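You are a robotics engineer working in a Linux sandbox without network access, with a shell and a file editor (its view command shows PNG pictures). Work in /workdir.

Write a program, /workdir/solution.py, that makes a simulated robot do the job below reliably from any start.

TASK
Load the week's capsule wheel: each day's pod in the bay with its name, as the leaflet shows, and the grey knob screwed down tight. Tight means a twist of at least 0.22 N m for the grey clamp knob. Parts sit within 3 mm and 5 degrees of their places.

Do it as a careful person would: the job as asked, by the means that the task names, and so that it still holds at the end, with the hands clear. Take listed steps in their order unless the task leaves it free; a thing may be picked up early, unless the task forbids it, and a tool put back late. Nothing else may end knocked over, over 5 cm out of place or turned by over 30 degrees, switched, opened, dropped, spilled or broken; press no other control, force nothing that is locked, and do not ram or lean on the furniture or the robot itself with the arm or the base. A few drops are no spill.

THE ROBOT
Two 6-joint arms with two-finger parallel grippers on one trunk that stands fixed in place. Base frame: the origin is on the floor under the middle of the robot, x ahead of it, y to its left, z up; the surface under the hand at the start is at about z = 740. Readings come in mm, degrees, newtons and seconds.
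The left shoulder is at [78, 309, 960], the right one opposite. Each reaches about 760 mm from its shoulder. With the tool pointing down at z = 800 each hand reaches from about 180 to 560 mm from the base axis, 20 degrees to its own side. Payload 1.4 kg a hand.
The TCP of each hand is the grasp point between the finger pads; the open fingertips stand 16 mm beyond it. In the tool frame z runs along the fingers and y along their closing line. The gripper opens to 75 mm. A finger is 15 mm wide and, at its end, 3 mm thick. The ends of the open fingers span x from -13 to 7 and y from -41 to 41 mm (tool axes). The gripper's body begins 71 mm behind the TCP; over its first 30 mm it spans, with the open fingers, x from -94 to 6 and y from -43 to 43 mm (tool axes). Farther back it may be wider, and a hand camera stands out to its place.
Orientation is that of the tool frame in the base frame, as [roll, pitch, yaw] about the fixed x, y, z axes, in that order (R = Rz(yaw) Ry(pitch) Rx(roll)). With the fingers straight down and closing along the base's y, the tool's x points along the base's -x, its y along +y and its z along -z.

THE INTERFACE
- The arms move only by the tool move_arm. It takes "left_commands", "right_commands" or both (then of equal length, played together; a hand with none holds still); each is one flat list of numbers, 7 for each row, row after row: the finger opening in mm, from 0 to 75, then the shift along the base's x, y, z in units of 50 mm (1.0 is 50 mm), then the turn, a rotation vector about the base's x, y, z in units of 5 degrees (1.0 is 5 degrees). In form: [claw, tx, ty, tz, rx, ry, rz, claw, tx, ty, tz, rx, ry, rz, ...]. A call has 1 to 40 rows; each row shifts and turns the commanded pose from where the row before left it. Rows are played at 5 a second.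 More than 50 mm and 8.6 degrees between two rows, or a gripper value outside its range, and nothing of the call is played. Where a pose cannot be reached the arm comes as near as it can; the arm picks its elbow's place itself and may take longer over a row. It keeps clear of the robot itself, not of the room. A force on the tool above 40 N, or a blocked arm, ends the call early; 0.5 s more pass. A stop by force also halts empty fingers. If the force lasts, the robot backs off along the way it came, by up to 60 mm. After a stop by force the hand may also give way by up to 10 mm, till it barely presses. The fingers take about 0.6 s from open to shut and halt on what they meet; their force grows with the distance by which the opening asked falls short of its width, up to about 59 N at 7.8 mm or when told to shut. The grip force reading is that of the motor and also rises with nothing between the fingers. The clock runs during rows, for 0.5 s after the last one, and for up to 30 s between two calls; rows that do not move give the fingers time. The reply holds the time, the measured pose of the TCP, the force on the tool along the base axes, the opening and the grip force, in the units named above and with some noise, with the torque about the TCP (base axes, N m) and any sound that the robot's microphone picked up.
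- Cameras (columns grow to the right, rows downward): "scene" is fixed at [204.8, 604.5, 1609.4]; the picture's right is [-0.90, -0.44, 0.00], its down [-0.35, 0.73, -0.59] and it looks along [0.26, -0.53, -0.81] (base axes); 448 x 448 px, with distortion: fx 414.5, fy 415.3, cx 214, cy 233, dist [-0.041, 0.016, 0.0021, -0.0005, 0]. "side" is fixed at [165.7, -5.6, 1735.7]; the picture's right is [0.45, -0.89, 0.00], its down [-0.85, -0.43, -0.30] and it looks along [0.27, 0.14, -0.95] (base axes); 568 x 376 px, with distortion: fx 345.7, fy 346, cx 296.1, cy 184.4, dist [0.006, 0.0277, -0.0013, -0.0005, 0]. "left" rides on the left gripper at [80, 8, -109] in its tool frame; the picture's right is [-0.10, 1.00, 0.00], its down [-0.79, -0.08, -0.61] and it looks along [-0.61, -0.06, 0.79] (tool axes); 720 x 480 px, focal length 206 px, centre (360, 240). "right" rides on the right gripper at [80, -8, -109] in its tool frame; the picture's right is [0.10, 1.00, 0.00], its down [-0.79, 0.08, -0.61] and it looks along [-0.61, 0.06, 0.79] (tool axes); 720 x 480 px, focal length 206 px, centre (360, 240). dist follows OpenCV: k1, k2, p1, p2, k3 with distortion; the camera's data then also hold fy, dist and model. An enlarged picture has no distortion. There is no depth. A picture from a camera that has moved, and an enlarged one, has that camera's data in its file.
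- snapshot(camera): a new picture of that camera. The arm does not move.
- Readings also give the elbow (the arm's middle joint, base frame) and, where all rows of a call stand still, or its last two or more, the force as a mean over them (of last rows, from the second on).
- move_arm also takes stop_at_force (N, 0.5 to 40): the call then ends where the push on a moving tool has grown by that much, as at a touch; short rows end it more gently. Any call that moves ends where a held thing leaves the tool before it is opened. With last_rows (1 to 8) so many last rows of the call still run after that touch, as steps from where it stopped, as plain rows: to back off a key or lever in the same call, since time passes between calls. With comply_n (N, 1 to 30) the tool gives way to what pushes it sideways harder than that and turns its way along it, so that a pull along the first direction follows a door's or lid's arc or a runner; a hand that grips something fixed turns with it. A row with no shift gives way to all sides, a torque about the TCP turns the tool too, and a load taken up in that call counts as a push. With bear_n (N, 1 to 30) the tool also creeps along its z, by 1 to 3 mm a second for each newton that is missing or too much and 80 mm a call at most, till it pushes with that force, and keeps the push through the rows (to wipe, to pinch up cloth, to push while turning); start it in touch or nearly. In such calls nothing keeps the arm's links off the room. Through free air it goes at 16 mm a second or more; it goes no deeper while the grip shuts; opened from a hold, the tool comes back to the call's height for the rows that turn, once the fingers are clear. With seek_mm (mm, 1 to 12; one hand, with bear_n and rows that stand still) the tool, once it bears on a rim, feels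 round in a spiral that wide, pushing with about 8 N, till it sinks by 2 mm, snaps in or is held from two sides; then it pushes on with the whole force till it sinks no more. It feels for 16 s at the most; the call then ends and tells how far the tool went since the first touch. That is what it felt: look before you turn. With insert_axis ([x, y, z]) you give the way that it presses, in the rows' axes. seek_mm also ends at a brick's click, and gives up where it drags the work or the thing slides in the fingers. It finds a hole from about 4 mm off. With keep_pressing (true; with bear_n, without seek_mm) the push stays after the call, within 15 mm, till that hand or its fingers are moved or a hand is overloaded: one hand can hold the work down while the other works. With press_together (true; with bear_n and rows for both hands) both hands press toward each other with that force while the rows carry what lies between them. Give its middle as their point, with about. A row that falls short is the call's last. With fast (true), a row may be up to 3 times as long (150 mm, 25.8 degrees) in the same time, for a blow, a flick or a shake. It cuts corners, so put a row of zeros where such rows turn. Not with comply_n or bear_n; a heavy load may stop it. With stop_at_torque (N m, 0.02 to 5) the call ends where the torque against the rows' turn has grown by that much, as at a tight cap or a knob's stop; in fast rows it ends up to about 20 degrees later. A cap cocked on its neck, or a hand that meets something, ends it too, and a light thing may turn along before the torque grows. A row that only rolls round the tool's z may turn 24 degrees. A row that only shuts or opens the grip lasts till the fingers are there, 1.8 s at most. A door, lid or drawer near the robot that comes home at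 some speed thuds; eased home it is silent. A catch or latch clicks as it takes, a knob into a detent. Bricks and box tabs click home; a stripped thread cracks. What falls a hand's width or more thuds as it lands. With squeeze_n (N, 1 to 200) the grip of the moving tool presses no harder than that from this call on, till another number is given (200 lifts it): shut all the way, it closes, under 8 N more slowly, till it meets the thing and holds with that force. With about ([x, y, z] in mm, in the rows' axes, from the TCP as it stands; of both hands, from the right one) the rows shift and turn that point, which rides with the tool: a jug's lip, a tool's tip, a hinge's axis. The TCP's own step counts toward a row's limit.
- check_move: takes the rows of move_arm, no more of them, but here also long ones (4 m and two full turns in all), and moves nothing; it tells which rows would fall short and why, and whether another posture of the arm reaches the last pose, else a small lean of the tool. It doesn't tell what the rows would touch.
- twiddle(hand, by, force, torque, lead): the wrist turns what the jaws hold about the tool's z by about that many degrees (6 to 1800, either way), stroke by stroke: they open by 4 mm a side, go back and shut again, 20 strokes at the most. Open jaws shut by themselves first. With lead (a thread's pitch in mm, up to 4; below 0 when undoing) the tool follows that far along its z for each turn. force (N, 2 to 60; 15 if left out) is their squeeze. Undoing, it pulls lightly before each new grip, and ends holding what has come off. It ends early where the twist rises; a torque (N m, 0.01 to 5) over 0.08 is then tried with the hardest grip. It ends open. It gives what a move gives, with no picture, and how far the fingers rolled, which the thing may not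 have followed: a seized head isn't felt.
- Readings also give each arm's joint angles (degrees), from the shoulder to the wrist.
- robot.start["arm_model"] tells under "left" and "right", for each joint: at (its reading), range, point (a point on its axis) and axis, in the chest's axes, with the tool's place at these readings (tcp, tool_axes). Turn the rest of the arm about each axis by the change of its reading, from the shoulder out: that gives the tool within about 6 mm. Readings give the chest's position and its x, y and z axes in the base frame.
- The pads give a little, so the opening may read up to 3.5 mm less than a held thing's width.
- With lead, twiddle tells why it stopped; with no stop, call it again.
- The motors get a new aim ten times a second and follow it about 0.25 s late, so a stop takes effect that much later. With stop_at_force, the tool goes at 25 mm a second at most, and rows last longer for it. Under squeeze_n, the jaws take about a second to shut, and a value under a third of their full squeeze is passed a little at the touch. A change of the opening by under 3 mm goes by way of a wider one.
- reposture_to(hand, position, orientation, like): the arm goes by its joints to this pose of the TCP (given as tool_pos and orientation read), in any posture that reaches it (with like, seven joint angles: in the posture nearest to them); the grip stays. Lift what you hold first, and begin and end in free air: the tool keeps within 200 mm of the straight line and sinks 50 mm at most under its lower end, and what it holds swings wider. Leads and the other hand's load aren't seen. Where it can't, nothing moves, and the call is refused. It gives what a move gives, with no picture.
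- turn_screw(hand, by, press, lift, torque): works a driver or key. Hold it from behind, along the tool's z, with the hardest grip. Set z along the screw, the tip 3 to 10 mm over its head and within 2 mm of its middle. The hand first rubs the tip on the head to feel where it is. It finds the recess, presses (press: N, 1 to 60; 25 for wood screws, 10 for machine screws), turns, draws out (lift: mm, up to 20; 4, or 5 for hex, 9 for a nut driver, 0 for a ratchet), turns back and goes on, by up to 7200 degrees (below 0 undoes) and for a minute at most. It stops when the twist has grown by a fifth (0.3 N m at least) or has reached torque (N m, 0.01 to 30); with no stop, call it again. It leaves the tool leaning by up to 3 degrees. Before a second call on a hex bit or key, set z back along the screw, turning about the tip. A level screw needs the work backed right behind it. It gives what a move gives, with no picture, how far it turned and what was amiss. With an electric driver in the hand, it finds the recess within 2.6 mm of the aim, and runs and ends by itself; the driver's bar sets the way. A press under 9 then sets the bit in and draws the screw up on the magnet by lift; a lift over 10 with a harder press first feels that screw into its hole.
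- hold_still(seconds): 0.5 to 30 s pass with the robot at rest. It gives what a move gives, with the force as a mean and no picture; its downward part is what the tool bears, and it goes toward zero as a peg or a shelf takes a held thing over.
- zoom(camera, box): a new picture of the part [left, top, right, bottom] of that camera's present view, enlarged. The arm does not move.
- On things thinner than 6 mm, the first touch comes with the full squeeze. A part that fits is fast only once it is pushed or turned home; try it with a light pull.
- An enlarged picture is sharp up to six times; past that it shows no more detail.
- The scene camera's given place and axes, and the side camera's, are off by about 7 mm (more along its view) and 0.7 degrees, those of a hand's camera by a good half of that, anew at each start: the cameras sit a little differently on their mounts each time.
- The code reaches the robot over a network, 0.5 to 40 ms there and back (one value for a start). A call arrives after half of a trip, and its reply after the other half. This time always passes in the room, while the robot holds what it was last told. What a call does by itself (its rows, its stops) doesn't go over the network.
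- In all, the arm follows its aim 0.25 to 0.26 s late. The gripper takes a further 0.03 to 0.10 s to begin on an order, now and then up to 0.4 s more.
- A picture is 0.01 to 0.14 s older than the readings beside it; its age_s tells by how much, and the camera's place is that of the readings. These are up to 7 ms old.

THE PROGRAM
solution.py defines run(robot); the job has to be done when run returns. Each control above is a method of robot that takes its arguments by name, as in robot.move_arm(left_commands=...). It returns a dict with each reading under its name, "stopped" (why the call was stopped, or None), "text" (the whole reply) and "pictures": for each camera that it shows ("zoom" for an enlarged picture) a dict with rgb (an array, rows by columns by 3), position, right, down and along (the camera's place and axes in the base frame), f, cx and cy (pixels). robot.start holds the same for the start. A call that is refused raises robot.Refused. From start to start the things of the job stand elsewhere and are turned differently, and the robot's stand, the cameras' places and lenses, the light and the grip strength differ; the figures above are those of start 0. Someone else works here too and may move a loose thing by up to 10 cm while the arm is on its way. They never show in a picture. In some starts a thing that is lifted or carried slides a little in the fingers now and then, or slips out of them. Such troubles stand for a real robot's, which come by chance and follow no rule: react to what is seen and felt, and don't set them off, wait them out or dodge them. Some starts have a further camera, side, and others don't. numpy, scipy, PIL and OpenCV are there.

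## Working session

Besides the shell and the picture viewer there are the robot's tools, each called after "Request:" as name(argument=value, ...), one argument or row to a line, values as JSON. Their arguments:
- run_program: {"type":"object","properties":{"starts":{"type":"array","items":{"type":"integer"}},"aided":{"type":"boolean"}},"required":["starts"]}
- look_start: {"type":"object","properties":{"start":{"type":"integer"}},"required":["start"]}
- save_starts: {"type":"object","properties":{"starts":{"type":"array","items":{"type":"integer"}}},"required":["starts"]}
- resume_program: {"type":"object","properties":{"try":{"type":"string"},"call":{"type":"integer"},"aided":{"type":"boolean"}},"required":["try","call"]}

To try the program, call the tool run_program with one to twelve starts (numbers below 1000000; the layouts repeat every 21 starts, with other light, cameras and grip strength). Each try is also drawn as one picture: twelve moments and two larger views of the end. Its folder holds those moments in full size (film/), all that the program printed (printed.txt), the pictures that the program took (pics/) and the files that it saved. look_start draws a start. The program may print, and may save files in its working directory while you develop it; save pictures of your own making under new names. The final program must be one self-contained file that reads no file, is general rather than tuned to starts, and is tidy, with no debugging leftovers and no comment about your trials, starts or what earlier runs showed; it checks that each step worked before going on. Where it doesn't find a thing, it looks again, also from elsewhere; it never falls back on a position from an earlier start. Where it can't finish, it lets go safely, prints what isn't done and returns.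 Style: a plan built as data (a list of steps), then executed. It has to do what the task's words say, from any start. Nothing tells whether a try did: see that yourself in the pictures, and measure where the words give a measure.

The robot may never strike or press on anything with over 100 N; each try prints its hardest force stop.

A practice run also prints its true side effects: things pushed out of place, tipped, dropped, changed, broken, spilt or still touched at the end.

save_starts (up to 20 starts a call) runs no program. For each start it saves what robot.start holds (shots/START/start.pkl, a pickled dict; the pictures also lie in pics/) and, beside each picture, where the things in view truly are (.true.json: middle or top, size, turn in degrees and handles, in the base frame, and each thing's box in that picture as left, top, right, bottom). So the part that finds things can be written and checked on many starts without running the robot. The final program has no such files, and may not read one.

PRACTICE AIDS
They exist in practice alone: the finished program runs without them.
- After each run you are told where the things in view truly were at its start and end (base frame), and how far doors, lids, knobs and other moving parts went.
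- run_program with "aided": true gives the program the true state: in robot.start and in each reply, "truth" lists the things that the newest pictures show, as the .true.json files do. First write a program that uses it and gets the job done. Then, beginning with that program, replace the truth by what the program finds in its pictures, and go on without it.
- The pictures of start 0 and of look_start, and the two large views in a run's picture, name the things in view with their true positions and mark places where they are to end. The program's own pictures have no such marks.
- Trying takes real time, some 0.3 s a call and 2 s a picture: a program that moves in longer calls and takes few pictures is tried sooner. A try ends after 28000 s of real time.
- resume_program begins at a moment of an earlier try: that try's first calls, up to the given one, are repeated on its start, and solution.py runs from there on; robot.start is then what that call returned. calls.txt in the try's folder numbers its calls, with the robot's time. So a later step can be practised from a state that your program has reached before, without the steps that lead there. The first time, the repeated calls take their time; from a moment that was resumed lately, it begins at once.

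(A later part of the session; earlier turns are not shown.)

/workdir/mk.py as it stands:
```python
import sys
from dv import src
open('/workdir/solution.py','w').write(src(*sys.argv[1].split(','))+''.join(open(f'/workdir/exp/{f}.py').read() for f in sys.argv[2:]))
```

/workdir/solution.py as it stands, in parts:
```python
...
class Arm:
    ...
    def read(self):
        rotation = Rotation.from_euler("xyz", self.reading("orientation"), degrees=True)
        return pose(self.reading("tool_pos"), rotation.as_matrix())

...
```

```bash
cd /workdir; cat dv.py; cat src/a_head.py src/g_arm.py
```

```text
import pickle,sys,os,glob,json
def src(*names):
    return ''.join(open(f).read() for n in names for f in sorted(glob.glob(f'/workdir/src/{n}_*.py')))
import numpy as np, cv2
np.set_printoptions(precision=2,suppress=True,linewidth=170)
def tile(ims,out,cols=3,h=None):
    if h: ims=[cv2.resize(i,(int(i.shape[1]*h/i.shape[0]),h),interpolation=cv2.INTER_AREA if h<i.shape[0] else cv2.INTER_CUBIC) for i in ims]
    H=max(i.shape[0] for i in ims);W=max(i.shape[1] for i in ims)
    M=np.zeros(((len(ims)+cols-1)//cols*H,min(cols,len(ims))*W,3),np.uint8)
    for k,i in enumerate(ims): M[k//cols*H:k//cols*H+i.shape[0],k%cols*W:k%cols*W+i.shape[1]]=i
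    cv2.imwrite(out,M[:,:,::-1])
def load(run): return pickle.load(open(f'/workdir/runs/{run}/log.pkl','rb'))
import collections
import contextlib
import functools
import itertools

import cv2
import numpy as np
from scipy.ndimage import gaussian_filter1d
from scipy.spatial import ConvexHull
from scipy.spatial.transform import Rotation


# ---------------------------------------------------------------- poses (4 x 4, mm, degrees)

def turn(axis, degrees):
    """Rotation matrices about a coordinate axis (0, 1 or 2), for one angle or an array."""
    angle = np.radians(np.asarray(degrees, float))
    i, j = (axis + 1) % 3, (axis + 2) % 3
    out = np.zeros(angle.shape + (3, 3))
    out[..., axis, axis] = 1
    out[..., i, i] = out[..., j, j] = np.cos(angle)
    out[..., j, i] = np.sin(angle)
    out[..., i, j] = -np.sin(angle)
    return out


def pose(position=(0, 0, 0), rotation=np.eye(3)):
    position = np.asarray(position, float)
    out = np.zeros(np.broadcast_shapes(position.shape[:-1], rotation.shape[:-2]) + (4, 4))
    out[..., :3, :3], out[..., :3, 3], out[..., 3, 3] = rotation, position, 1
    return out


def inv(T):
    back = np.swapaxes(T[..., :3, :3], -1, -2)
    return pose(-(back @ T[..., :3, 3:])[..., 0], back)


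def apply(T, points):
    return np.asarray(points, float) @ np.swapaxes(T[..., :3, :3], -1, -2) + (
        T[:3, 3] if T.ndim == 2 else T[..., None, :3, 3])


def shifted(T, shift):
    out = np.array(T)
    out[..., :3, 3] += shift
    return out


def spin(vector):
    return Rotation.from_rotvec(vector, degrees=True).as_matrix()


def gap(a, b):
    """The shift and the rotation vector that take pose a to pose b, as six numbers."""
    twist = Rotation.from_matrix(b[:3, :3] @ a[:3, :3].T).as_rotvec(degrees=True)
    return np.r_[b[:3, 3] - a[:3, 3], twist]


def nudged(T, step):
    """Pose T after the six-number step (see gap)."""
    return pose(T[:3, 3] + step[:3], spin(step[3:]) @ T[:3, :3])


def motion(step):
    return nudged(np.eye(4), step)


def norm(vector):
    return np.linalg.norm(vector, axis=-1)


def unit(vector):
    return vector / np.maximum(norm(vector), 1e-9)[..., None]


def tilt_of(T):
    return np.degrees(np.arccos(np.clip(T[..., 2, 2], -1, 1)))


def heading_of(T):
    return np.degrees(np.arctan2(T[..., 1, 0], T[..., 0, 0]))


# ---------------------------------------------------------------- an arm with its camera

class Setback(Exception):
    """A step did not work out; the job looks again and starts that part anew."""


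class Arm:
    """The joints' readings are off by degrees, so every look at the wheel refines a model of
    those errors (a Kalman filter). The poses that go in and out are true ones, in the world."""

    BASE, ZERO, SAG, TOOL, SLACK = (slice(6 * i, 6 * i + 6) for i in range(5))
    DOUBT = np.array([(40, 40, 12, 0.3, 0.3, 6), (1.5,) * 6, (0, 0.1, 0.1, 0.25, 0.2, 0),
                      (1.5, 1.5, 1.5, 0.5, 0.5, 0.5), (0.15, 0.06, 0.08, 0.1, 0.12, 0.1)]).ravel()
    USUAL_SAG = (0, 0.15, 0.15, 0.45, 0.3, 0)
    DRAG = np.array([0.14, 0.35, 0.3, 0.25, 0.25, 0.22])  # how far a moving joint trails its aim
    GIVE = np.array([0.75, 0.85, 0.85, 6.0, 6.0, 6.0])  # how far a joint yields to 1 N m

    def __init__(self, robot, side):
        self.robot, self.side, self.reply = robot, side, robot.start
        self.linkage = Linkage(robot.start["arm_model"][side], np.array(robot.start["chest position"]))
        self.wide = View(robot.start["pictures"][side])
        self.mount = inv(self.read) @ self.wide.stated
        self.aim, self.lead, self.claw = self.read, np.zeros(6), WIDE
        self.base = pose((TABLE - TABLE_HEIGHT) * UP)
        self.errors, self.doubt = np.zeros(30), np.diag(self.DOUBT ** 2)
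        self.errors[self.SAG] = self.USUAL_SAG
        self.last_looked = self.joints
        self.white, self.knows_mount = np.ones(3), False
        self.find_fingers(self.wide)

    def reading(self, name):
        return np.asarray(self.reply[f"{self.side}_{name}"], float)

    @property
    def read(self):
        rotation = Rotation.from_euler("xyz", self.reading("orientation"), degrees=True)
        return pose(self.reading("tool_pos"), rotation.as_matrix())

    @property
    def joints(self):
        return self.linkage.inverse(self.read)[0]

    @property
    def width(self):
        return float(self.reading("grip_width"))

    @property
    def pose(self):
        return self.truly(self.joints, self.errors)

    @property
    def camera(self):
        return self.pose @ self.mount

    @property
    def stance(self):
        """The robot's base frame in the world."""
        return motion(self.errors[self.BASE]) @ self.base

    # The model of the errors

    def slack_left(self, q):
        return np.exp(-np.abs(q - self.last_looked) / 8)

    def bend(self, q, errors):
        sag = errors[self.SAG] * self.linkage.levers(q, CENTRE_OF_WEIGHT)
        return errors[self.ZERO] + sag + errors[self.SLACK] * self.slack_left(q)

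    def truly(self, q, errors):
        tool = self.linkage.forward(q + self.bend(q, errors))
        return motion(errors[self.BASE]) @ self.base @ tool @ motion(errors[self.TOOL])

    def own(self, T):
        return inv(self.stance) @ T @ inv(motion(self.errors[self.TOOL]))

    def room(self, T):
        return self.linkage.inverse(self.own(T), self.errors[self.ZERO])[1]

    def heading_to(self, spot):
        """The direction from the shoulder to a spot."""
        shoulder = apply(self.stance, self.linkage.base)
        return np.degrees(np.arctan2(*(spot - shoulder)[1::-1]))

    def joints_for(self, T, press=0.0):
        """What to command for a pose, in which the pads bear straight down with that force.
        A straight arm is erratic, so it rather falls short."""
        q = true = self.linkage.inverse(self.own(T))[0]
        for _ in range(3):
            q = true - self.bend(q, self.errors)
        q = q + self.GIVE * press * self.linkage.levers(q, PAD) / 10
        return self.linkage.inverse(self.linkage.forward(q), least_bend=9)[0]

    def rebase(self, wheel):
        """Start anew from a wheel that was found at this pose in what was the world so far."""
        self.base = inv(wheel) @ self.stance
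        self.errors[self.BASE] = 0
        self.doubt_wheel((40, 40, 0, 0, 0, 6))

    def doubt_wheel(self, miss=(1, 1, 0, 0, 0, 2)):
        """Allow for the wheel having slid on the board by about that much."""
        ways = np.diag(np.multiply(miss, (1, 1, 0, 0, 0, 1.0)))
        ways[5, :3] = np.radians(miss[5]) * np.cross(UP, self.errors[:3])  # it turns about its own middle
        self.doubt[self.BASE, self.BASE] += ways.T @ ways

    def learn(self, wheel):
        """Take in a fit of the wheel, made from where the arm stands now."""
        q, kept = self.joints, np.ones(30)
        kept[self.SLACK] = self.slack_left(q)
        self.last_looked, self.errors = q, self.errors * kept
        self.doubt = self.doubt * np.outer(kept, kept) + np.diag((1 - kept ** 2) * self.DOUBT ** 2)
        self.doubt[self.SLACK, self.SLACK] += 0.05 ** 2 * np.eye(6)
        noise = wheel.covariance + np.diag(np.square([0.1, 0.1, 0.2, 0.08, 0.08, 0.05]))
        miss_of = lambda errors: gap(np.eye(4), self.truly(q, errors) @ self.mount @ wheel.pose)
        errors = self.errors
        for _ in range(3):
            miss = miss_of(errors)
            jacobian = np.array([miss_of(errors + 0.01 * step) - miss for step in np.eye(30)]).T / 0.01
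            expected = jacobian @ self.doubt @ jacobian.T + noise
            if errors is self.errors and miss @ np.linalg.solve(expected, miss) > 30:
                self.doubt_wheel(miss)
            gain = self.doubt @ jacobian.T @ np.linalg.inv(jacobian @ self.doubt @ jacobian.T + noise)
            errors = self.errors - gain @ (miss + jacobian @ (self.errors - errors))
        self.errors, self.doubt = errors, self.doubt - gain @ jacobian @ self.doubt

    # Moving

    def play(self, aims, still=1, **options):
        """Command these poses, one a row; returns why the arm stopped early, if it did."""
        aims = [*aims, *[aims[-1] if len(aims) else self.aim] * still]
        for first in range(0, len(aims), 40):
            chunk = aims[first:first + 40]
            steps = np.array([gap(a, b) for a, b in zip([self.aim, *chunk], chunk)])
            rows = np.c_[np.full(len(chunk), self.claw), steps[:, :3] / 50, steps[:, 3:] / 5]
            self.reply = self.robot.move_arm(**{f"{self.side}_commands": rows.ravel().tolist()}, **options)
            why = self.reply["stopped"] or ("out of reach" in self.reply["text"] and "the hand fell short")
            if why:
                self.aim, self.lead = self.read, np.zeros(6)
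                return why
            self.aim = chunk[-1]

    @property
    def course(self):
        """Where the joints would stand with nothing in the way."""
        return self.linkage.inverse(self.aim)[0] - self.lead

    def follow(self, path, stride, **options):
        """Go through the joint angles of a path, by at most the stride (mm) a row, easing in and out.
        The aim leads each joint by what its friction takes."""
        path = np.array([self.course, *np.clip(path, *self.linkage.limits.T + [[0.5], [-0.5]])])
        fine = np.concatenate([np.linspace(a, b, 20, endpoint=False) for a, b in zip(path, path[1:])] + [path[-1:]])
        poses = self.linkage.forward(fine)
        steps = np.array([gap(a, b) for a, b in zip(poses, poses[1:])])
        rows = np.r_[0, np.cumsum(np.maximum(norm(steps[:, :3]) / stride, norm(steps[:, 3:]) / min(stride, 7.0)))]
        count = int(np.ceil(rows[-1])) + (rows[-1] > 1.5) + (rows[-1] == 0)
        pace = np.ones(count)
        pace[[0, -1]] = 0.5
        marks = rows[-1] * np.r_[0, np.cumsum(pace)] / pace.sum()
        courses, aims = np.stack([np.interp(marks, rows, q) for q in fine.T], -1), []
        for before, q in zip(courses, courses[1:]):
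            self.lead = np.clip(self.lead + 1.5 * (q - before), -self.DRAG, self.DRAG)
            aims.append(self.linkage.forward(q + self.lead))
        return self.play(aims, **options)

    def trim(self):
        """The rows are relative, so the robot's aim drifts from ours; call this at rest in free air."""
        drift = gap(self.linkage.forward(self.course), self.read)
        self.aim = nudged(self.aim, drift if norm(drift) > 20 else 0.25 * drift)

    def glide(self, T, stride=15.0, **options):
        """Take the tool to T along a straight line."""
        start = self.truly(self.course, self.errors)
        whole = gap(start, T)
        count = int(max(norm(whole[:3]) / 15, norm(whole[3:]) / 10)) + 1
        return self.follow([self.joints_for(nudged(start, whole * i / count)) for i in range(1, count + 1)], stride, **options)

    def shift(self, step, stride=10.0, **options):
        """Move the aim by a shift in the world's axes."""
        return self.glide(shifted(self.truly(self.course, self.errors), step), stride, **options)

    def approach(self, T, offset):
        """Come to T from T shifted by the offset, every joint from one side, so that friction
        leaves much the same error each time."""
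        start, goal = self.joints_for(shifted(T, offset)), self.joints_for(T)
        run_up = start - 4 * self.DRAG * (np.abs(goal - start) < 1.2)
        rise = max(T[2, 3] + offset[2] - self.pose[2, 3], 0) / offset[2]
        self.stop_check(self.follow([self.joints_for(shifted(self.pose, rise * offset)), run_up], 12, still=0))
        self.stop_check(self.follow([start, goal], 5))

    def stop_check(self, why):
        if why:
            raise Setback(why)

    def relax(self):
        """Stop pushing on whatever the hand touches."""
        self.follow([self.joints], 12)

    def set_claw(self, opening, **options):
        self.claw = float(opening)
        return self.play([], **options)

    # Looking

    def blockers(self):
        """The hand's own parts in its camera's frame, each with a margin."""
        return [(solid.moved(inv(self.mount)), 2.0) for solid in (*finger_solids(self.width), HOUSING)]

    def snapshot(self):
        return View(self.robot.snapshot(camera=self.side)["pictures"][self.side])

    def zoom(self, points):
        """An enlarged picture that holds these points of the world."""
        pixels = np.clip(self.wide.pixels(apply(inv(self.camera), points)), 0, self.wide.size)
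        low, high = pixels.min(0), pixels.max(0)
        half = self.wide.size * np.clip(((high - low) / self.wide.size).max(), 1 / 6, 1) / 2
        middle = np.clip((low + high) / 2, half, self.wide.size - half)
        reply = self.robot.zoom(camera=self.side, box=np.r_[middle - half, middle + half].tolist())
        return View(reply["pictures"]["zoom"])

    def find_fingers(self, view):
        """Learn where the camera sits on the hand, from how it sees the open fingers."""
        edges, guess = finger_edges(self.width), inv(self.mount)
        shifts = np.array(list(itertools.product(range(-12, 13, 2), range(-8, 9), range(-12, 13, 2))), float)
        fit = fit_edges(view, best_shift(view, guess, edges, shifts, 1.0), lambda eye: edges, [],
                        known_within((8, 8, 8, 0.4, 0.4, 0.4)), (3, 2, 1.5, 1))
        if fit.share > 0.6:
            self.mount, self.knows_mount = inv(fit.pose), True
```

View /workdir/v/a.png

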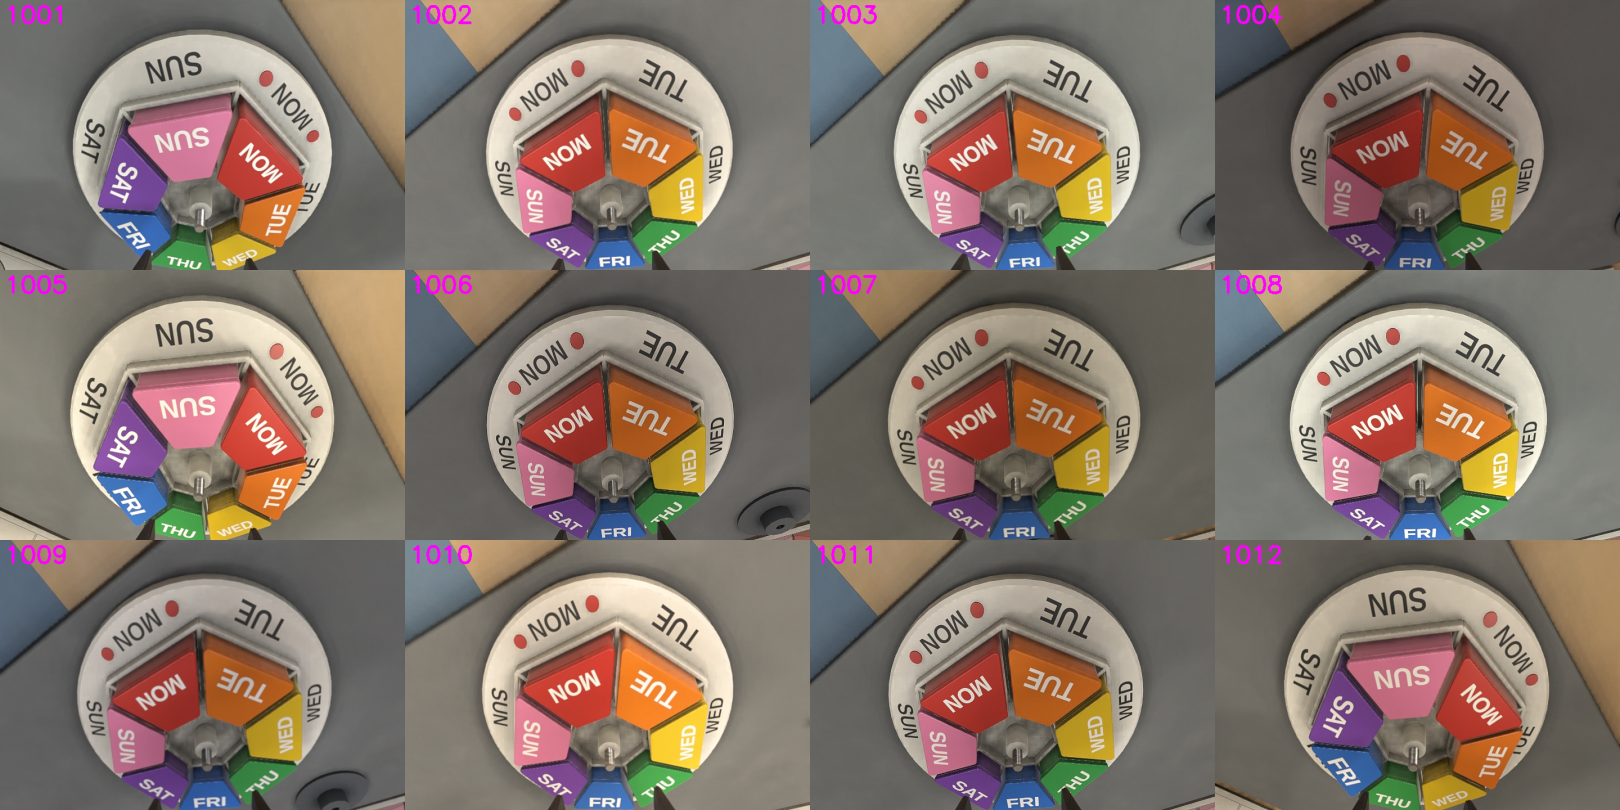

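```bash
cd /workdir; python mk.py a,b,c,e,f,g,h,i,j,k,l,m; cp solution.py final_034.py; python -c "
import ast;t=ast.parse(open('solution.py').read());print('ok',len(open('solution.py').read().splitlines()))"; grep -nE "open\(|pickle|truth|print\(|imwrite|import |start [0-9]|TODO|debug" solution.py; python -m pyflakes solution.py 2>&1 | head; head -30 solution.py
```

```text
ok 1805
1:import collections
2:import contextlib
3:import functools
4:import itertools
6:import cv2
7:import numpy as np
8:from scipy.ndimage import gaussian_filter1d
9:from scipy.spatial import ConvexHull
10:from scipy.spatial.transform import Rotation
1800:            print(f"Setback in '{step.name}': {trouble}")
1805:    print("Not done: " + "; ".join(undone) if undone else "The wheel is loaded and the knob is tight.")
python3.13: No module named pyflakes
import collections
import contextlib
import functools
import itertools

import cv2
import numpy as np
from scipy.ndimage import gaussian_filter1d
from scipy.spatial import ConvexHull
from scipy.spatial.transform import Rotation


# ---------------------------------------------------------------- poses (4 x 4, mm, degrees)

def turn(axis, degrees):
    """Rotation matrices about a coordinate axis (0, 1 or 2), for one angle or an array."""
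    angle = np.radians(np.asarray(degrees, float))
    i, j = (axis + 1) % 3, (axis + 2) % 3
    out = np.zeros(angle.shape + (3, 3))
    out[..., axis, axis] = 1
    out[..., i, i] = out[..., j, j] = np.cos(angle)
    out[..., j, i] = np.sin(angle)
    out[..., i, j] = -np.sin(angle)
    return out


def pose(position=(0, 0, 0), rotation=np.eye(3)):
    position = np.asarray(position, float)
    out = np.zeros(np.broadcast_shapes(position.shape[:-1], rotation.shape[:-2]) + (4, 4))
    out[..., :3, :3], out[..., :3, 3], out[..., 3, 3] = rotation, position, 1
```

```bash
cd /workdir; cat src/f_parts.py src/j_scene.py
```

```text
# ---------------------------------------------------------------- the gripper (tool frame)

PAD = np.array([-3.0, 0.0, 8.0])  # the middle of the part of a finger that grips
CENTRE_OF_WEIGHT = (-40, 0, -110)
WIDE, NARROW = 75.0, 10.0  # openings; narrow fingers hide less of the table
FINGER_SECTIONS = ((16, -7, 2.5), (-13, -31, 7.5), (-62, -73, 28))  # z, back edge's x, thickness
FINGER_FRONT = 6.5
HOUSING = box((-94, -62, -105), (8, 62, -62))


def finger_solids(opening):
    return [Solid([(x, side * (opening / 2 + y), z) for z, back, thickness in sections
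                   for x in (back, FINGER_FRONT) for y in (0, thickness)])
            for side in (1, -1) for sections in (FINGER_SECTIONS[:2], FINGER_SECTIONS[1:])]


def gripper_cloud(opening, camera):
    """Points on the fingers, the housing, the wrist and the camera, for clearance checks."""
    levels, backs, thicknesses = np.array(FINGER_SECTIONS[::-1]).T
    points = []
    for z in (16, 9, 2, -6, -14, -24, -36, -49, -62):
        back, thickness = np.interp(z, levels, backs), np.interp(z, levels, thicknesses)
        points += [(x, side * (opening / 2 + y), z) for x in np.linspace(back, FINGER_FRONT, 4)
                   for side in (1, -1) for y in (0, thickness)]
    points += itertools.product((-94, -60, -26, 8), (-62, -20, 20, 62), (-64, -100))
    wrist = [ring(36, z, 8) + (-44, 0, 0) for z in (-130, -170)]
    lens = apply(camera, list(itertools.product((-12, 0, 12), (-12, 0, 12), (-23, -11, 1))))
    stalk = along(np.array([0, 0, -120.0]), lens.mean(0), 12)
    return np.vstack([points, *wrist, lens, stalk])


def finger_edges(opening):
    """The fingers' outline as the hand's camera sees it."""
    outline = (((6.3, 2.3, 15), (6.3, 7.5, -14), 1, 1.3), ((6.3, 7.5, -14), (6.3, 23.4, -51), 1, 2),
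               ((6.3, 0, 15), (-6.7, 0, 15), -1, 1.5), ((-6.7, 0, 15), (-39.9, 1.3, -25), -1, 2))
    parts = []
    for side in (1, -1):
        place = lambda point: (np.array(point) + (0, opening / 2, 0)) * (1, side, 1)
        for start, end, facing, spacing in outline:
            start, end = place(start), place(end)
            parts.append(Edges(along(start, end, spacing, 3), unit(end - start), (0, side * facing, 0), LIGHTER))
        parts.append(Edges(along(place((5.9, 0, 15)), place((5.9, 2.3, 15)), 0.4, 0.5),
                           (0, 1, 0), (0, 0, 1), LIGHTER))
    return Edges.join(parts)


# ---------------------------------------------------------------- the wheel and its board
# The wheel's frame is the world frame: its origin is on the board under the stud, and
# Monday's bay, marked by two red dots, lies along -x. The week runs clockwise from there.

UP = np.array([0.0, 0.0, 1.0])
BAY_ANGLE = 360 / 7
WHEEL_RADIUS, BAY_FLOOR, WALL_TOP, POD_TOP, STUD_TOP = 100.0, 14.0, 22.0, 42.0, 56.0
BOARD_LOW, BOARD_HIGH, TABLE = np.array([-110, -315]), np.array([210, 315]), -12.0
TABLE_HEIGHT = 740.0  # over the floor
POST = [cylinder(9, 0, 38, 8), cylinder(4.2, 0, STUD_TOP, 8)]
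WHEEL = [cylinder(WHEEL_RADIUS + 1, 0, BAY_FLOOR), Solid(np.r_[ring(84, 0, 7), ring(84, WALL_TOP, 7)]), *POST]
SURFACES = [box((-1000, -1500, -100), (1000, 1500, TABLE)), box((*BOARD_LOW, TABLE), (*BOARD_HIGH, 0))]
ROUND_STUD = cylinder(12, 0, STUD_TOP + 1, 8)  # wide enough not to slip through a cloud of points
PIN = cylinder(5, 0, 6, 6).moved(pose((70, 170, 0)))
LEAFLET = Solid([(x, y, z) for y in (-330, 330) for x, z in ((222, TABLE), (700, TABLE), (400, 330))])
RED_DOTS = np.array([turn(2, 180 + angle) @ (89.5, 0, BAY_FLOOR) for angle in (-16.5, 16.5)])


def wall_edges():
    inner, outer = (ring(apothem / np.cos(np.pi / 7), WALL_TOP, 7) for apothem in (29.9, 74))
    parts = []
    for i in range(7):
        for start, end in ((inner[i], inner[i - 1]), (outer[i], outer[i - 1]), (inner[i], outer[i])):
            tangent = unit(end - start)
            for outward in (np.cross(tangent, UP), np.cross(UP, tangent)):
                parts.append(Edges(along(start, end, 4, 4) + 1.4 * outward, tangent, outward, DARKER))
    return Edges.join(parts)


WALL_EDGES = wall_edges()


def rim_edges(eye):
    outward = ring(1, 0, 140)
    sight = eye - ring(WHEEL_RADIUS, BAY_FLOOR, 140)
    chamfer_hidden = -(sight * outward).sum(-1) > sight[:, 2]
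    rim = np.where(chamfer_hidden[:, None], (WHEEL_RADIUS - 2) * outward + BAY_FLOOR * UP,
                   WHEEL_RADIUS * outward + (BAY_FLOOR - 2) * UP)
    return Edges(rim, np.cross(UP, outward), outward, DARKER)


def wheel_edges(solids, eye):
    """The wheel's edges that are in sight past these solids, which ride with it while it is fitted."""
    edges = Edges.join([WALL_EDGES, rim_edges(eye)])
    return edges[~np.any([solid.hides(eye, edges.points, 1.5) for solid in POST + solids], axis=0)]


# ---------------------------------------------------------------- the loose parts

class Grips:
    """Ways to hold a part: the tool's pose in the part's frame, the width held, and a cost."""

    def __init__(self, poses, widths, costs):
        self.poses, self.widths, self.costs = np.array(poses), np.array(widths), np.array(costs)

    @classmethod
    def around(cls, families):
        """For each closing line, the hand coming from every side, either way round."""
        grips = []
        for closing, zero, width, cost, pad_at in families:
            for sign, pitch in itertools.product((1, -1), range(0, 360, 5)):
                approach = spin(pitch * np.array(closing)) @ zero
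                across = sign * np.array(closing)
                rotation = np.column_stack([np.cross(across, approach), across, approach])
                grips.append((pose(pad_at(approach) - rotation @ PAD, rotation), width, cost))
        return cls(*zip(*grips))


class Part:
    """A loose thing: where it is, how well it was seen there (1 is well enough), and the grips that failed."""

    def __init__(self):
        self.pose, self.certainty, self.placed, self.bad_picks, self.bad_fits = None, 0.0, False, [], []

    def is_home(self, T, camera):
        """Whether T is in its place, allowing for what the camera misjudges along its line of sight."""
        miss, sight = gap(self.home_near(T), T), (T - camera)[:3, 3]
        miss[:3] -= np.clip(miss[:3] @ sight / (sight @ sight), -0.02, 0.02) * sight
        return norm(miss[:3]) < 3 and norm(miss[3:]) < 5

    def settle(self, T):
        self.pose, self.placed = self.home_near(T), True


class Pod(Part):
    """Origin in the middle, x toward the long face, z toward the lid with the day's name."""

    HALF, DEPTH = 14.0, 40
    HEEL, LEANS = np.array([-20, 0, -10]), np.array([0, 3, 6, 9, 12])  # into a far bay it goes heel first
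    PLAN = np.array([(20, -32.4, 0), (20, 32.4, 0), (-20, 13.15, 0), (-20, -13.15, 0)])
    SIDES = unit(np.roll(PLAN, -1, 0) - PLAN)
    NORMALS = np.cross(SIDES, UP)
    solids = [Solid(np.r_[PLAN + HALF * UP, PLAN - HALF * UP])]
    cloud = np.vstack([along(a, b, 9) + z * UP for a, b in zip(PLAN, np.roll(PLAN, -1, 0)) for z in (-14, 14)])
    radius, prior, least_share = 40.0, known_within((10, 10, 10, 6, 6, 6)), 0.6
    rests = [np.eye(3), turn(0, 180), turn(1, 90), *(turn(1, 90) @ turn(2, s * (90 + BAY_ANGLE / 2)) for s in (1, -1))]

    def __init__(self, day, index, hue, hue_spread, saturation):
        super().__init__()
        self.name, self.hue, self.hue_spread, self.saturation = day + " pod", hue, hue_spread, saturation
        self.goal = pose(rotation=turn(2, 180 - index * BAY_ANGLE)) @ pose((52, 0, BAY_FLOOR + self.HALF))
        self.goals = self.goal @ pose(self.HEEL, turn(1, -self.LEANS)) @ pose(-self.HEEL)

    def home_near(self, T):
        return self.goal

    @classmethod
    def edges(cls, eye):
        """The outline and the creases of the rounded prism; its body is a little inside its lid."""
        parts = []

        def add(start, end, first, second, rounding, inset, spacing):
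            tangent, corner = unit(end - start), (first + second) / (1 + first @ second)
            points = along(start, end, spacing, 2 + rounding) - rounding * corner - inset
            sight = unit(eye - points.mean(0))
            if (first @ sight) * (second @ sight) < 0:
                outward = unit(np.cross(tangent, sight))
                outward *= np.sign(outward @ corner)
                parts.append(Edges(points + rounding * outward, tangent, outward, OUTLINE))
            elif first[2] > 0 and min(first @ sight, second @ sight) > 0.2:
                parts.append(Edges(points + rounding * unit(corner), tangent, second - first, CREASE)[::2])

        for i, (start, normal) in enumerate(zip(cls.PLAN, cls.NORMALS)):
            end, before, lift = cls.PLAN[(i + 1) % 4], cls.NORMALS[i - 1], cls.HALF * UP
            add(start + lift, end + lift, UP, normal, 1.0, 0, 2)
            add(start - lift, end - lift, -UP, normal, 2.3, 0.5 * normal, 2)
            add(start - 15 * UP, start + 13 * UP, before, normal, 3.2, 0.5 * (before + normal) / (1 + before @ normal), 1.5)
        return Edges.join(parts)


def pod_grips():
    """Across the parallel faces, across lid and base, or across a slanted face and the far corner."""
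    high = lambda approach: -approach[2] * (19 - 11 * approach[2] ** 2) * UP
    families = [((1, 0, 0), -UP, Pod.DEPTH, 0.0, lambda approach: high(approach) - 6 * approach * (0, 1, 0)),
                ((0, 0, 1), (1, 0, 0), 28, 0.3, lambda approach: (3, 0, 0) - 11 * approach)]
    for normal, corner in ((Pod.NORMALS[1], Pod.PLAN[0]), (Pod.NORMALS[3], Pod.PLAN[1])):
        middle = 0.94 * corner + 28 * normal
        families.append((normal, -UP, 57, 0.4, lambda approach, at=middle: at + high(approach)))
    return Grips.around(families)


Pod.grips = pod_grips()
WEEK = [  # each day's hue, how far that may stray, and its least saturation
    ("Monday", 3, 14, 0.45), ("Tuesday", 25, 10, 0.52), ("Wednesday", 50, 12, 0.5), ("Thursday", 130, 30, 0.3),
    ("Friday", 218, 14, 0.45), ("Saturday", 272, 24, 0.3), ("Sunday", 330, 19, 0.18)]
FIRST_TURN = 60  # given to the knob before the hand first lets it go


class Knob(Part):
    """Origin in the middle of the underside; a wide flange below a hub with a threaded hole."""

    FLANGE, HUB, TOP = 4.0, 15.25, 22.0
    LEAD_IN = 7.0  # how far it slides onto the stud before the thread takes
    name, radius, prior = "clamp knob", 40.0, known_within((15, 15, 15, 6, 6, 0.01))
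    least_share = 0.45  # of its edges: it is as grey as the board
    solids = [cylinder(40, 0, FLANGE), cylinder(15.5, 0, TOP, 12)]
    cloud = np.r_[ring(40, 0, 24), ring(22, 0, 12), ring(15.5, TOP, 12)]
    rests = [np.eye(3)]
    goals = pose(STUD_TOP * UP, turn(2, range(0, 360, 15)))

    def __init__(self):
        super().__init__()
        self.grips = Grips.around([(turn(2, heading)[1], -UP, 30, 0.0, self.pad_at) for heading in range(0, 180, 15)])

    def home_near(self, T):
        """On the stud, anywhere from the start of the thread down."""
        return pose(np.clip(T[2, 3], POD_TOP - 1.5, STUD_TOP - self.LEAD_IN + 1) * UP, turn(2, heading_of(T)))

    @staticmethod
    def pad_at(approach):
        return (15 - 3 * approach[2]) * UP

    @classmethod
    def edges(cls, eye):
        outward = ring(1, 0, 96)
        tangents, parts = np.cross(UP, outward), []
        for radius, z, stride in ((cls.radius, cls.FLANGE, 1), (cls.HUB, cls.TOP, 2)):
            points = radius * outward + z * UP
            side_seen = (unit(eye - points) * outward).sum(-1) > 0.15
            parts.append(Edges(points, tangents, outward, np.where(side_seen, DARKER, OUTLINE))[::stride])
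        parts[0] = parts[0][~cls.solids[1].hides(eye, parts[0].points, 1)]
        parts.append(Edges(4.1 * outward + cls.TOP * UP, tangents, -outward, DARKER)[::4])
        return Edges.join(parts)


# ---------------------------------------------------------------- what is known of the table

class Scene:
    def __init__(self):
        self.pods = [Pod(day, index, *colour) for index, (day, *colour) in enumerate(WEEK)]
        self.knob = Knob()
        self.parts = [*self.pods, self.knob]
        self.board, self.held = np.eye(4), None

    def solids(self, without=None):
        if self.held:
            self.held.part.pose = self.held.place
        return [solid.moved(part.pose) for part in self.parts
                if part is not without and part.pose is not None for solid in part.solids]

    def obstacles(self, without=None):
        """The table and the board, then all that stands on them."""
        return [solid.moved(self.board) for solid in (*SURFACES, PIN, LEAFLET)] + [*WHEEL, ROUND_STUD] + self.solids(without)

    def blockers(self, arm, part):
        """All that may hide the part, in the camera's frame."""
        camera = inv(arm.camera)
        return arm.blockers() + [(solid.moved(camera), 1.5) for solid in WHEEL + self.solids(part)]

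    # The wheel

    def see_wheel(self, arm, least=85):
        """Look at the wheel where it is expected, if so many of its edge points are in sight, and
        calibrate the arm by it; returns the view."""
        guess, blockers, held = inv(arm.camera), arm.blockers(), self.held and self.held.part
        edges_of = functools.partial(wheel_edges, self.solids(held))
        if held:
            blockers += [(solid.moved(guess @ held.pose), 1.5) for solid in held.solids]
        if len(edges_of(arm.camera[:3, 3]).seen(arm.wide, guess, blockers).points) < least:
            return None
        view = arm.zoom(ring(WHEEL_RADIUS + 15, 10, 12))
        fit = fit_edges(view, guess, edges_of, blockers, WHEEL_PRIOR, REACHES)
        if fit.share < 0.85:
            fit = max(fit, track(view, guess, edges_of, blockers, WHEEL_PRIOR, 33), key=lambda fit: fit.share)
            fit = fit_edges(view, fit.pose, edges_of, blockers, WHEEL_PRIOR, REACHES)
        turned = gap(np.eye(4), arm.camera @ fit.pose)[3:]
        if fit.share < 0.65 or (fit.count < 130 and norm(turned * (1, 1, 0.4)) > 4):
            return None
        arm.learn(fit)
        return view

    def find_wheel(self, arm):
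        """Search all that the arm sees for the wheel; returns where it stood in the world so far.
        Till it is known how the wheel is turned, its load may be in any of the bays."""
        load = [solid.moved(part.pose) for part in self.parts if part.placed for solid in part.solids]
        any_load = load and load + [Pod.solids[0].moved(pod.goal) for pod in self.pods]
        for spot, radius in find_discs(arm.snapshot(), arm, BAY_FLOOR, range(84, 135, 5))[:3]:
            view, blockers = arm.zoom(ring(radius + 25, 0, 12) + spot), arm.blockers()
            middle = spot + (1 - WHEEL_RADIUS / radius) * (arm.camera[:3, 3] - spot)
            T = fit_whole_wheel(view, inv(arm.camera) @ pose(middle - BAY_FLOOR * UP),
                                functools.partial(wheel_edges, any_load), blockers)
            if T is None:
                continue
            fit = fit_edges(view, T, functools.partial(wheel_edges, load), blockers, WHEEL_PRIOR, REACHES)
            if fit.share > 0.6:
                found = arm.camera @ fit.pose
                found = pose(found[:3, 3] * (1, 1, 0), turn(2, heading_of(found)))
                arm.rebase(found)
                arm.learn(fit)
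                arm.white = white_of(view, fit.pose)
                return found

    def check_bays(self, arm, view, pods):
        """Note for these pods whether they are down in their bays; returns those that the view shows."""
        shown = []
        for pod in pods:
            guess, blockers = inv(arm.camera) @ pod.goal, self.blockers(arm, pod)
            if len(Pod.edges(inv(guess)[:3, 3]).seen(view, guess, blockers).points) > 50:
                fit = fit_edges(view, guess, Pod.edges, blockers, known_within((2, 2, 2, 1, 1, 2)), REACHES)
                pod.placed = fit.share > 0.5 and pod.is_home(arm.camera @ fit.pose, arm.camera)
                shown.append(pod)
        return shown

    # The loose parts

    def close_up(self, arm, part, spot):
        return arm.zoom(np.r_[ring(55, -12, 8), ring(55, 20, 8)] + spot), self.blockers(arm, part)

    def measure(self, arm, part, spot, known=None):
        """Enlarge a spot and fit the part there; returns the fit in the world, or None."""
        view, blockers = self.close_up(arm, part, spot)
        fit = best_fit(loose_fits(view, arm, part, blockers, spot, known), view, arm, part, blockers)
        return fit and Fit(arm.camera @ (fit.pose if part is self.knob else lid_up(view, fit.pose, blockers)),
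                           fit.share, fit.count)

    def measure_held(self):
        """The pose of the held part in the world, or None."""
        arm, part = self.held.arm, self.held.part
        view, blockers = self.close_up(arm, part, self.held.place[:3, 3])
        fit = best_fit(held_fits(view, self.held, blockers), view, arm, part, blockers)
        return fit and arm.camera @ fit.pose

    def grounded(self, arm, part, T):
        """From afar the distance is the least certain: slide T along the line of sight till it rests."""
        sight = T[:3, 3] - arm.camera[:3, 3]
        poses = pose(T[:3, 3] + np.linspace(-0.06, 0.06, 61)[:, None] * sight, T[:3, :3])
        obstacles = self.obstacles(part)
        touching = clearance(poses, part.cloud, obstacles[:2] + WHEEL[:1]) < 0
        if touching[0]:
            return None
        if norm(T[:2, 3]) > WHEEL_RADIUS and touching.any():
            return poses[touching.argmax()]
        return T if clearance(T[None], part.cloud, obstacles)[0] < 10 else None

    def candidates(self, arm, view, part):
        """The spots of a wide view that may hold the part, the likeliest first."""
        eye, chosen = arm.camera[:3, 3], []
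        if part is self.knob:
            found = [(spot, 1 - part.radius / radius) for spot, radius in find_discs(view, arm, 0, (38.5, 41, 44, 47))]
        else:
            found = [(blob.spot, WALL_TOP / eye[2]) for blob in pod_blobs(view, arm.camera, arm.white, part, 10, 1000)]
        for spot, nearer in found:
            raised = spot + nearer * (eye - spot)
            spot = raised if norm(raised[:2]) < WHEEL_RADIUS else spot
            own = apply(inv(arm.stance), spot)[:2]
            in_zone = ((WORK_ZONE[0] < own) & (own < WORK_ZONE[1])).all() and norm(spot) < SPREAD_OF_PARTS
            printed = apply(inv(self.board), spot)[0] > BOARD_HIGH[0] + 35
            if in_zone and not printed and all(norm(spot - other) > 25 for other in chosen):
                chosen.append(spot)
        return chosen[:4]

    def search(self, arms, parts):
        """Locate the parts from where the arms stand, and note how well each of them was seen."""
        views = [arm.snapshot() for arm in arms]
        for part in parts:
            sightings = [(rank + norm(spot - arm.camera[:3, 3]) / 400, arm, spot) for arm, view in zip(arms, views)
                         for rank, spot in enumerate(self.candidates(arm, view, part))]
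            for _, arm, spot in sorted(sightings, key=lambda sighting: sighting[0]):
                if part.certainty >= 1 or part.placed:
                    break
                hints = [T for T in (part.pose, part.home_near(pose(spot))) if T is not None and norm((T[:3, 3] - spot)[:2]) < 25]
                fit = self.measure(arm, part, spot, *hints[:1])
                T = fit and self.grounded(arm, part, fit.pose)
                if T is not None and (certainty := min(fit.share / 0.83, fit.count / 85)) > part.certainty:
                    part.pose, part.certainty = T, certainty
                    if part.is_home(T, arm.camera):
                        part.settle(T)
```

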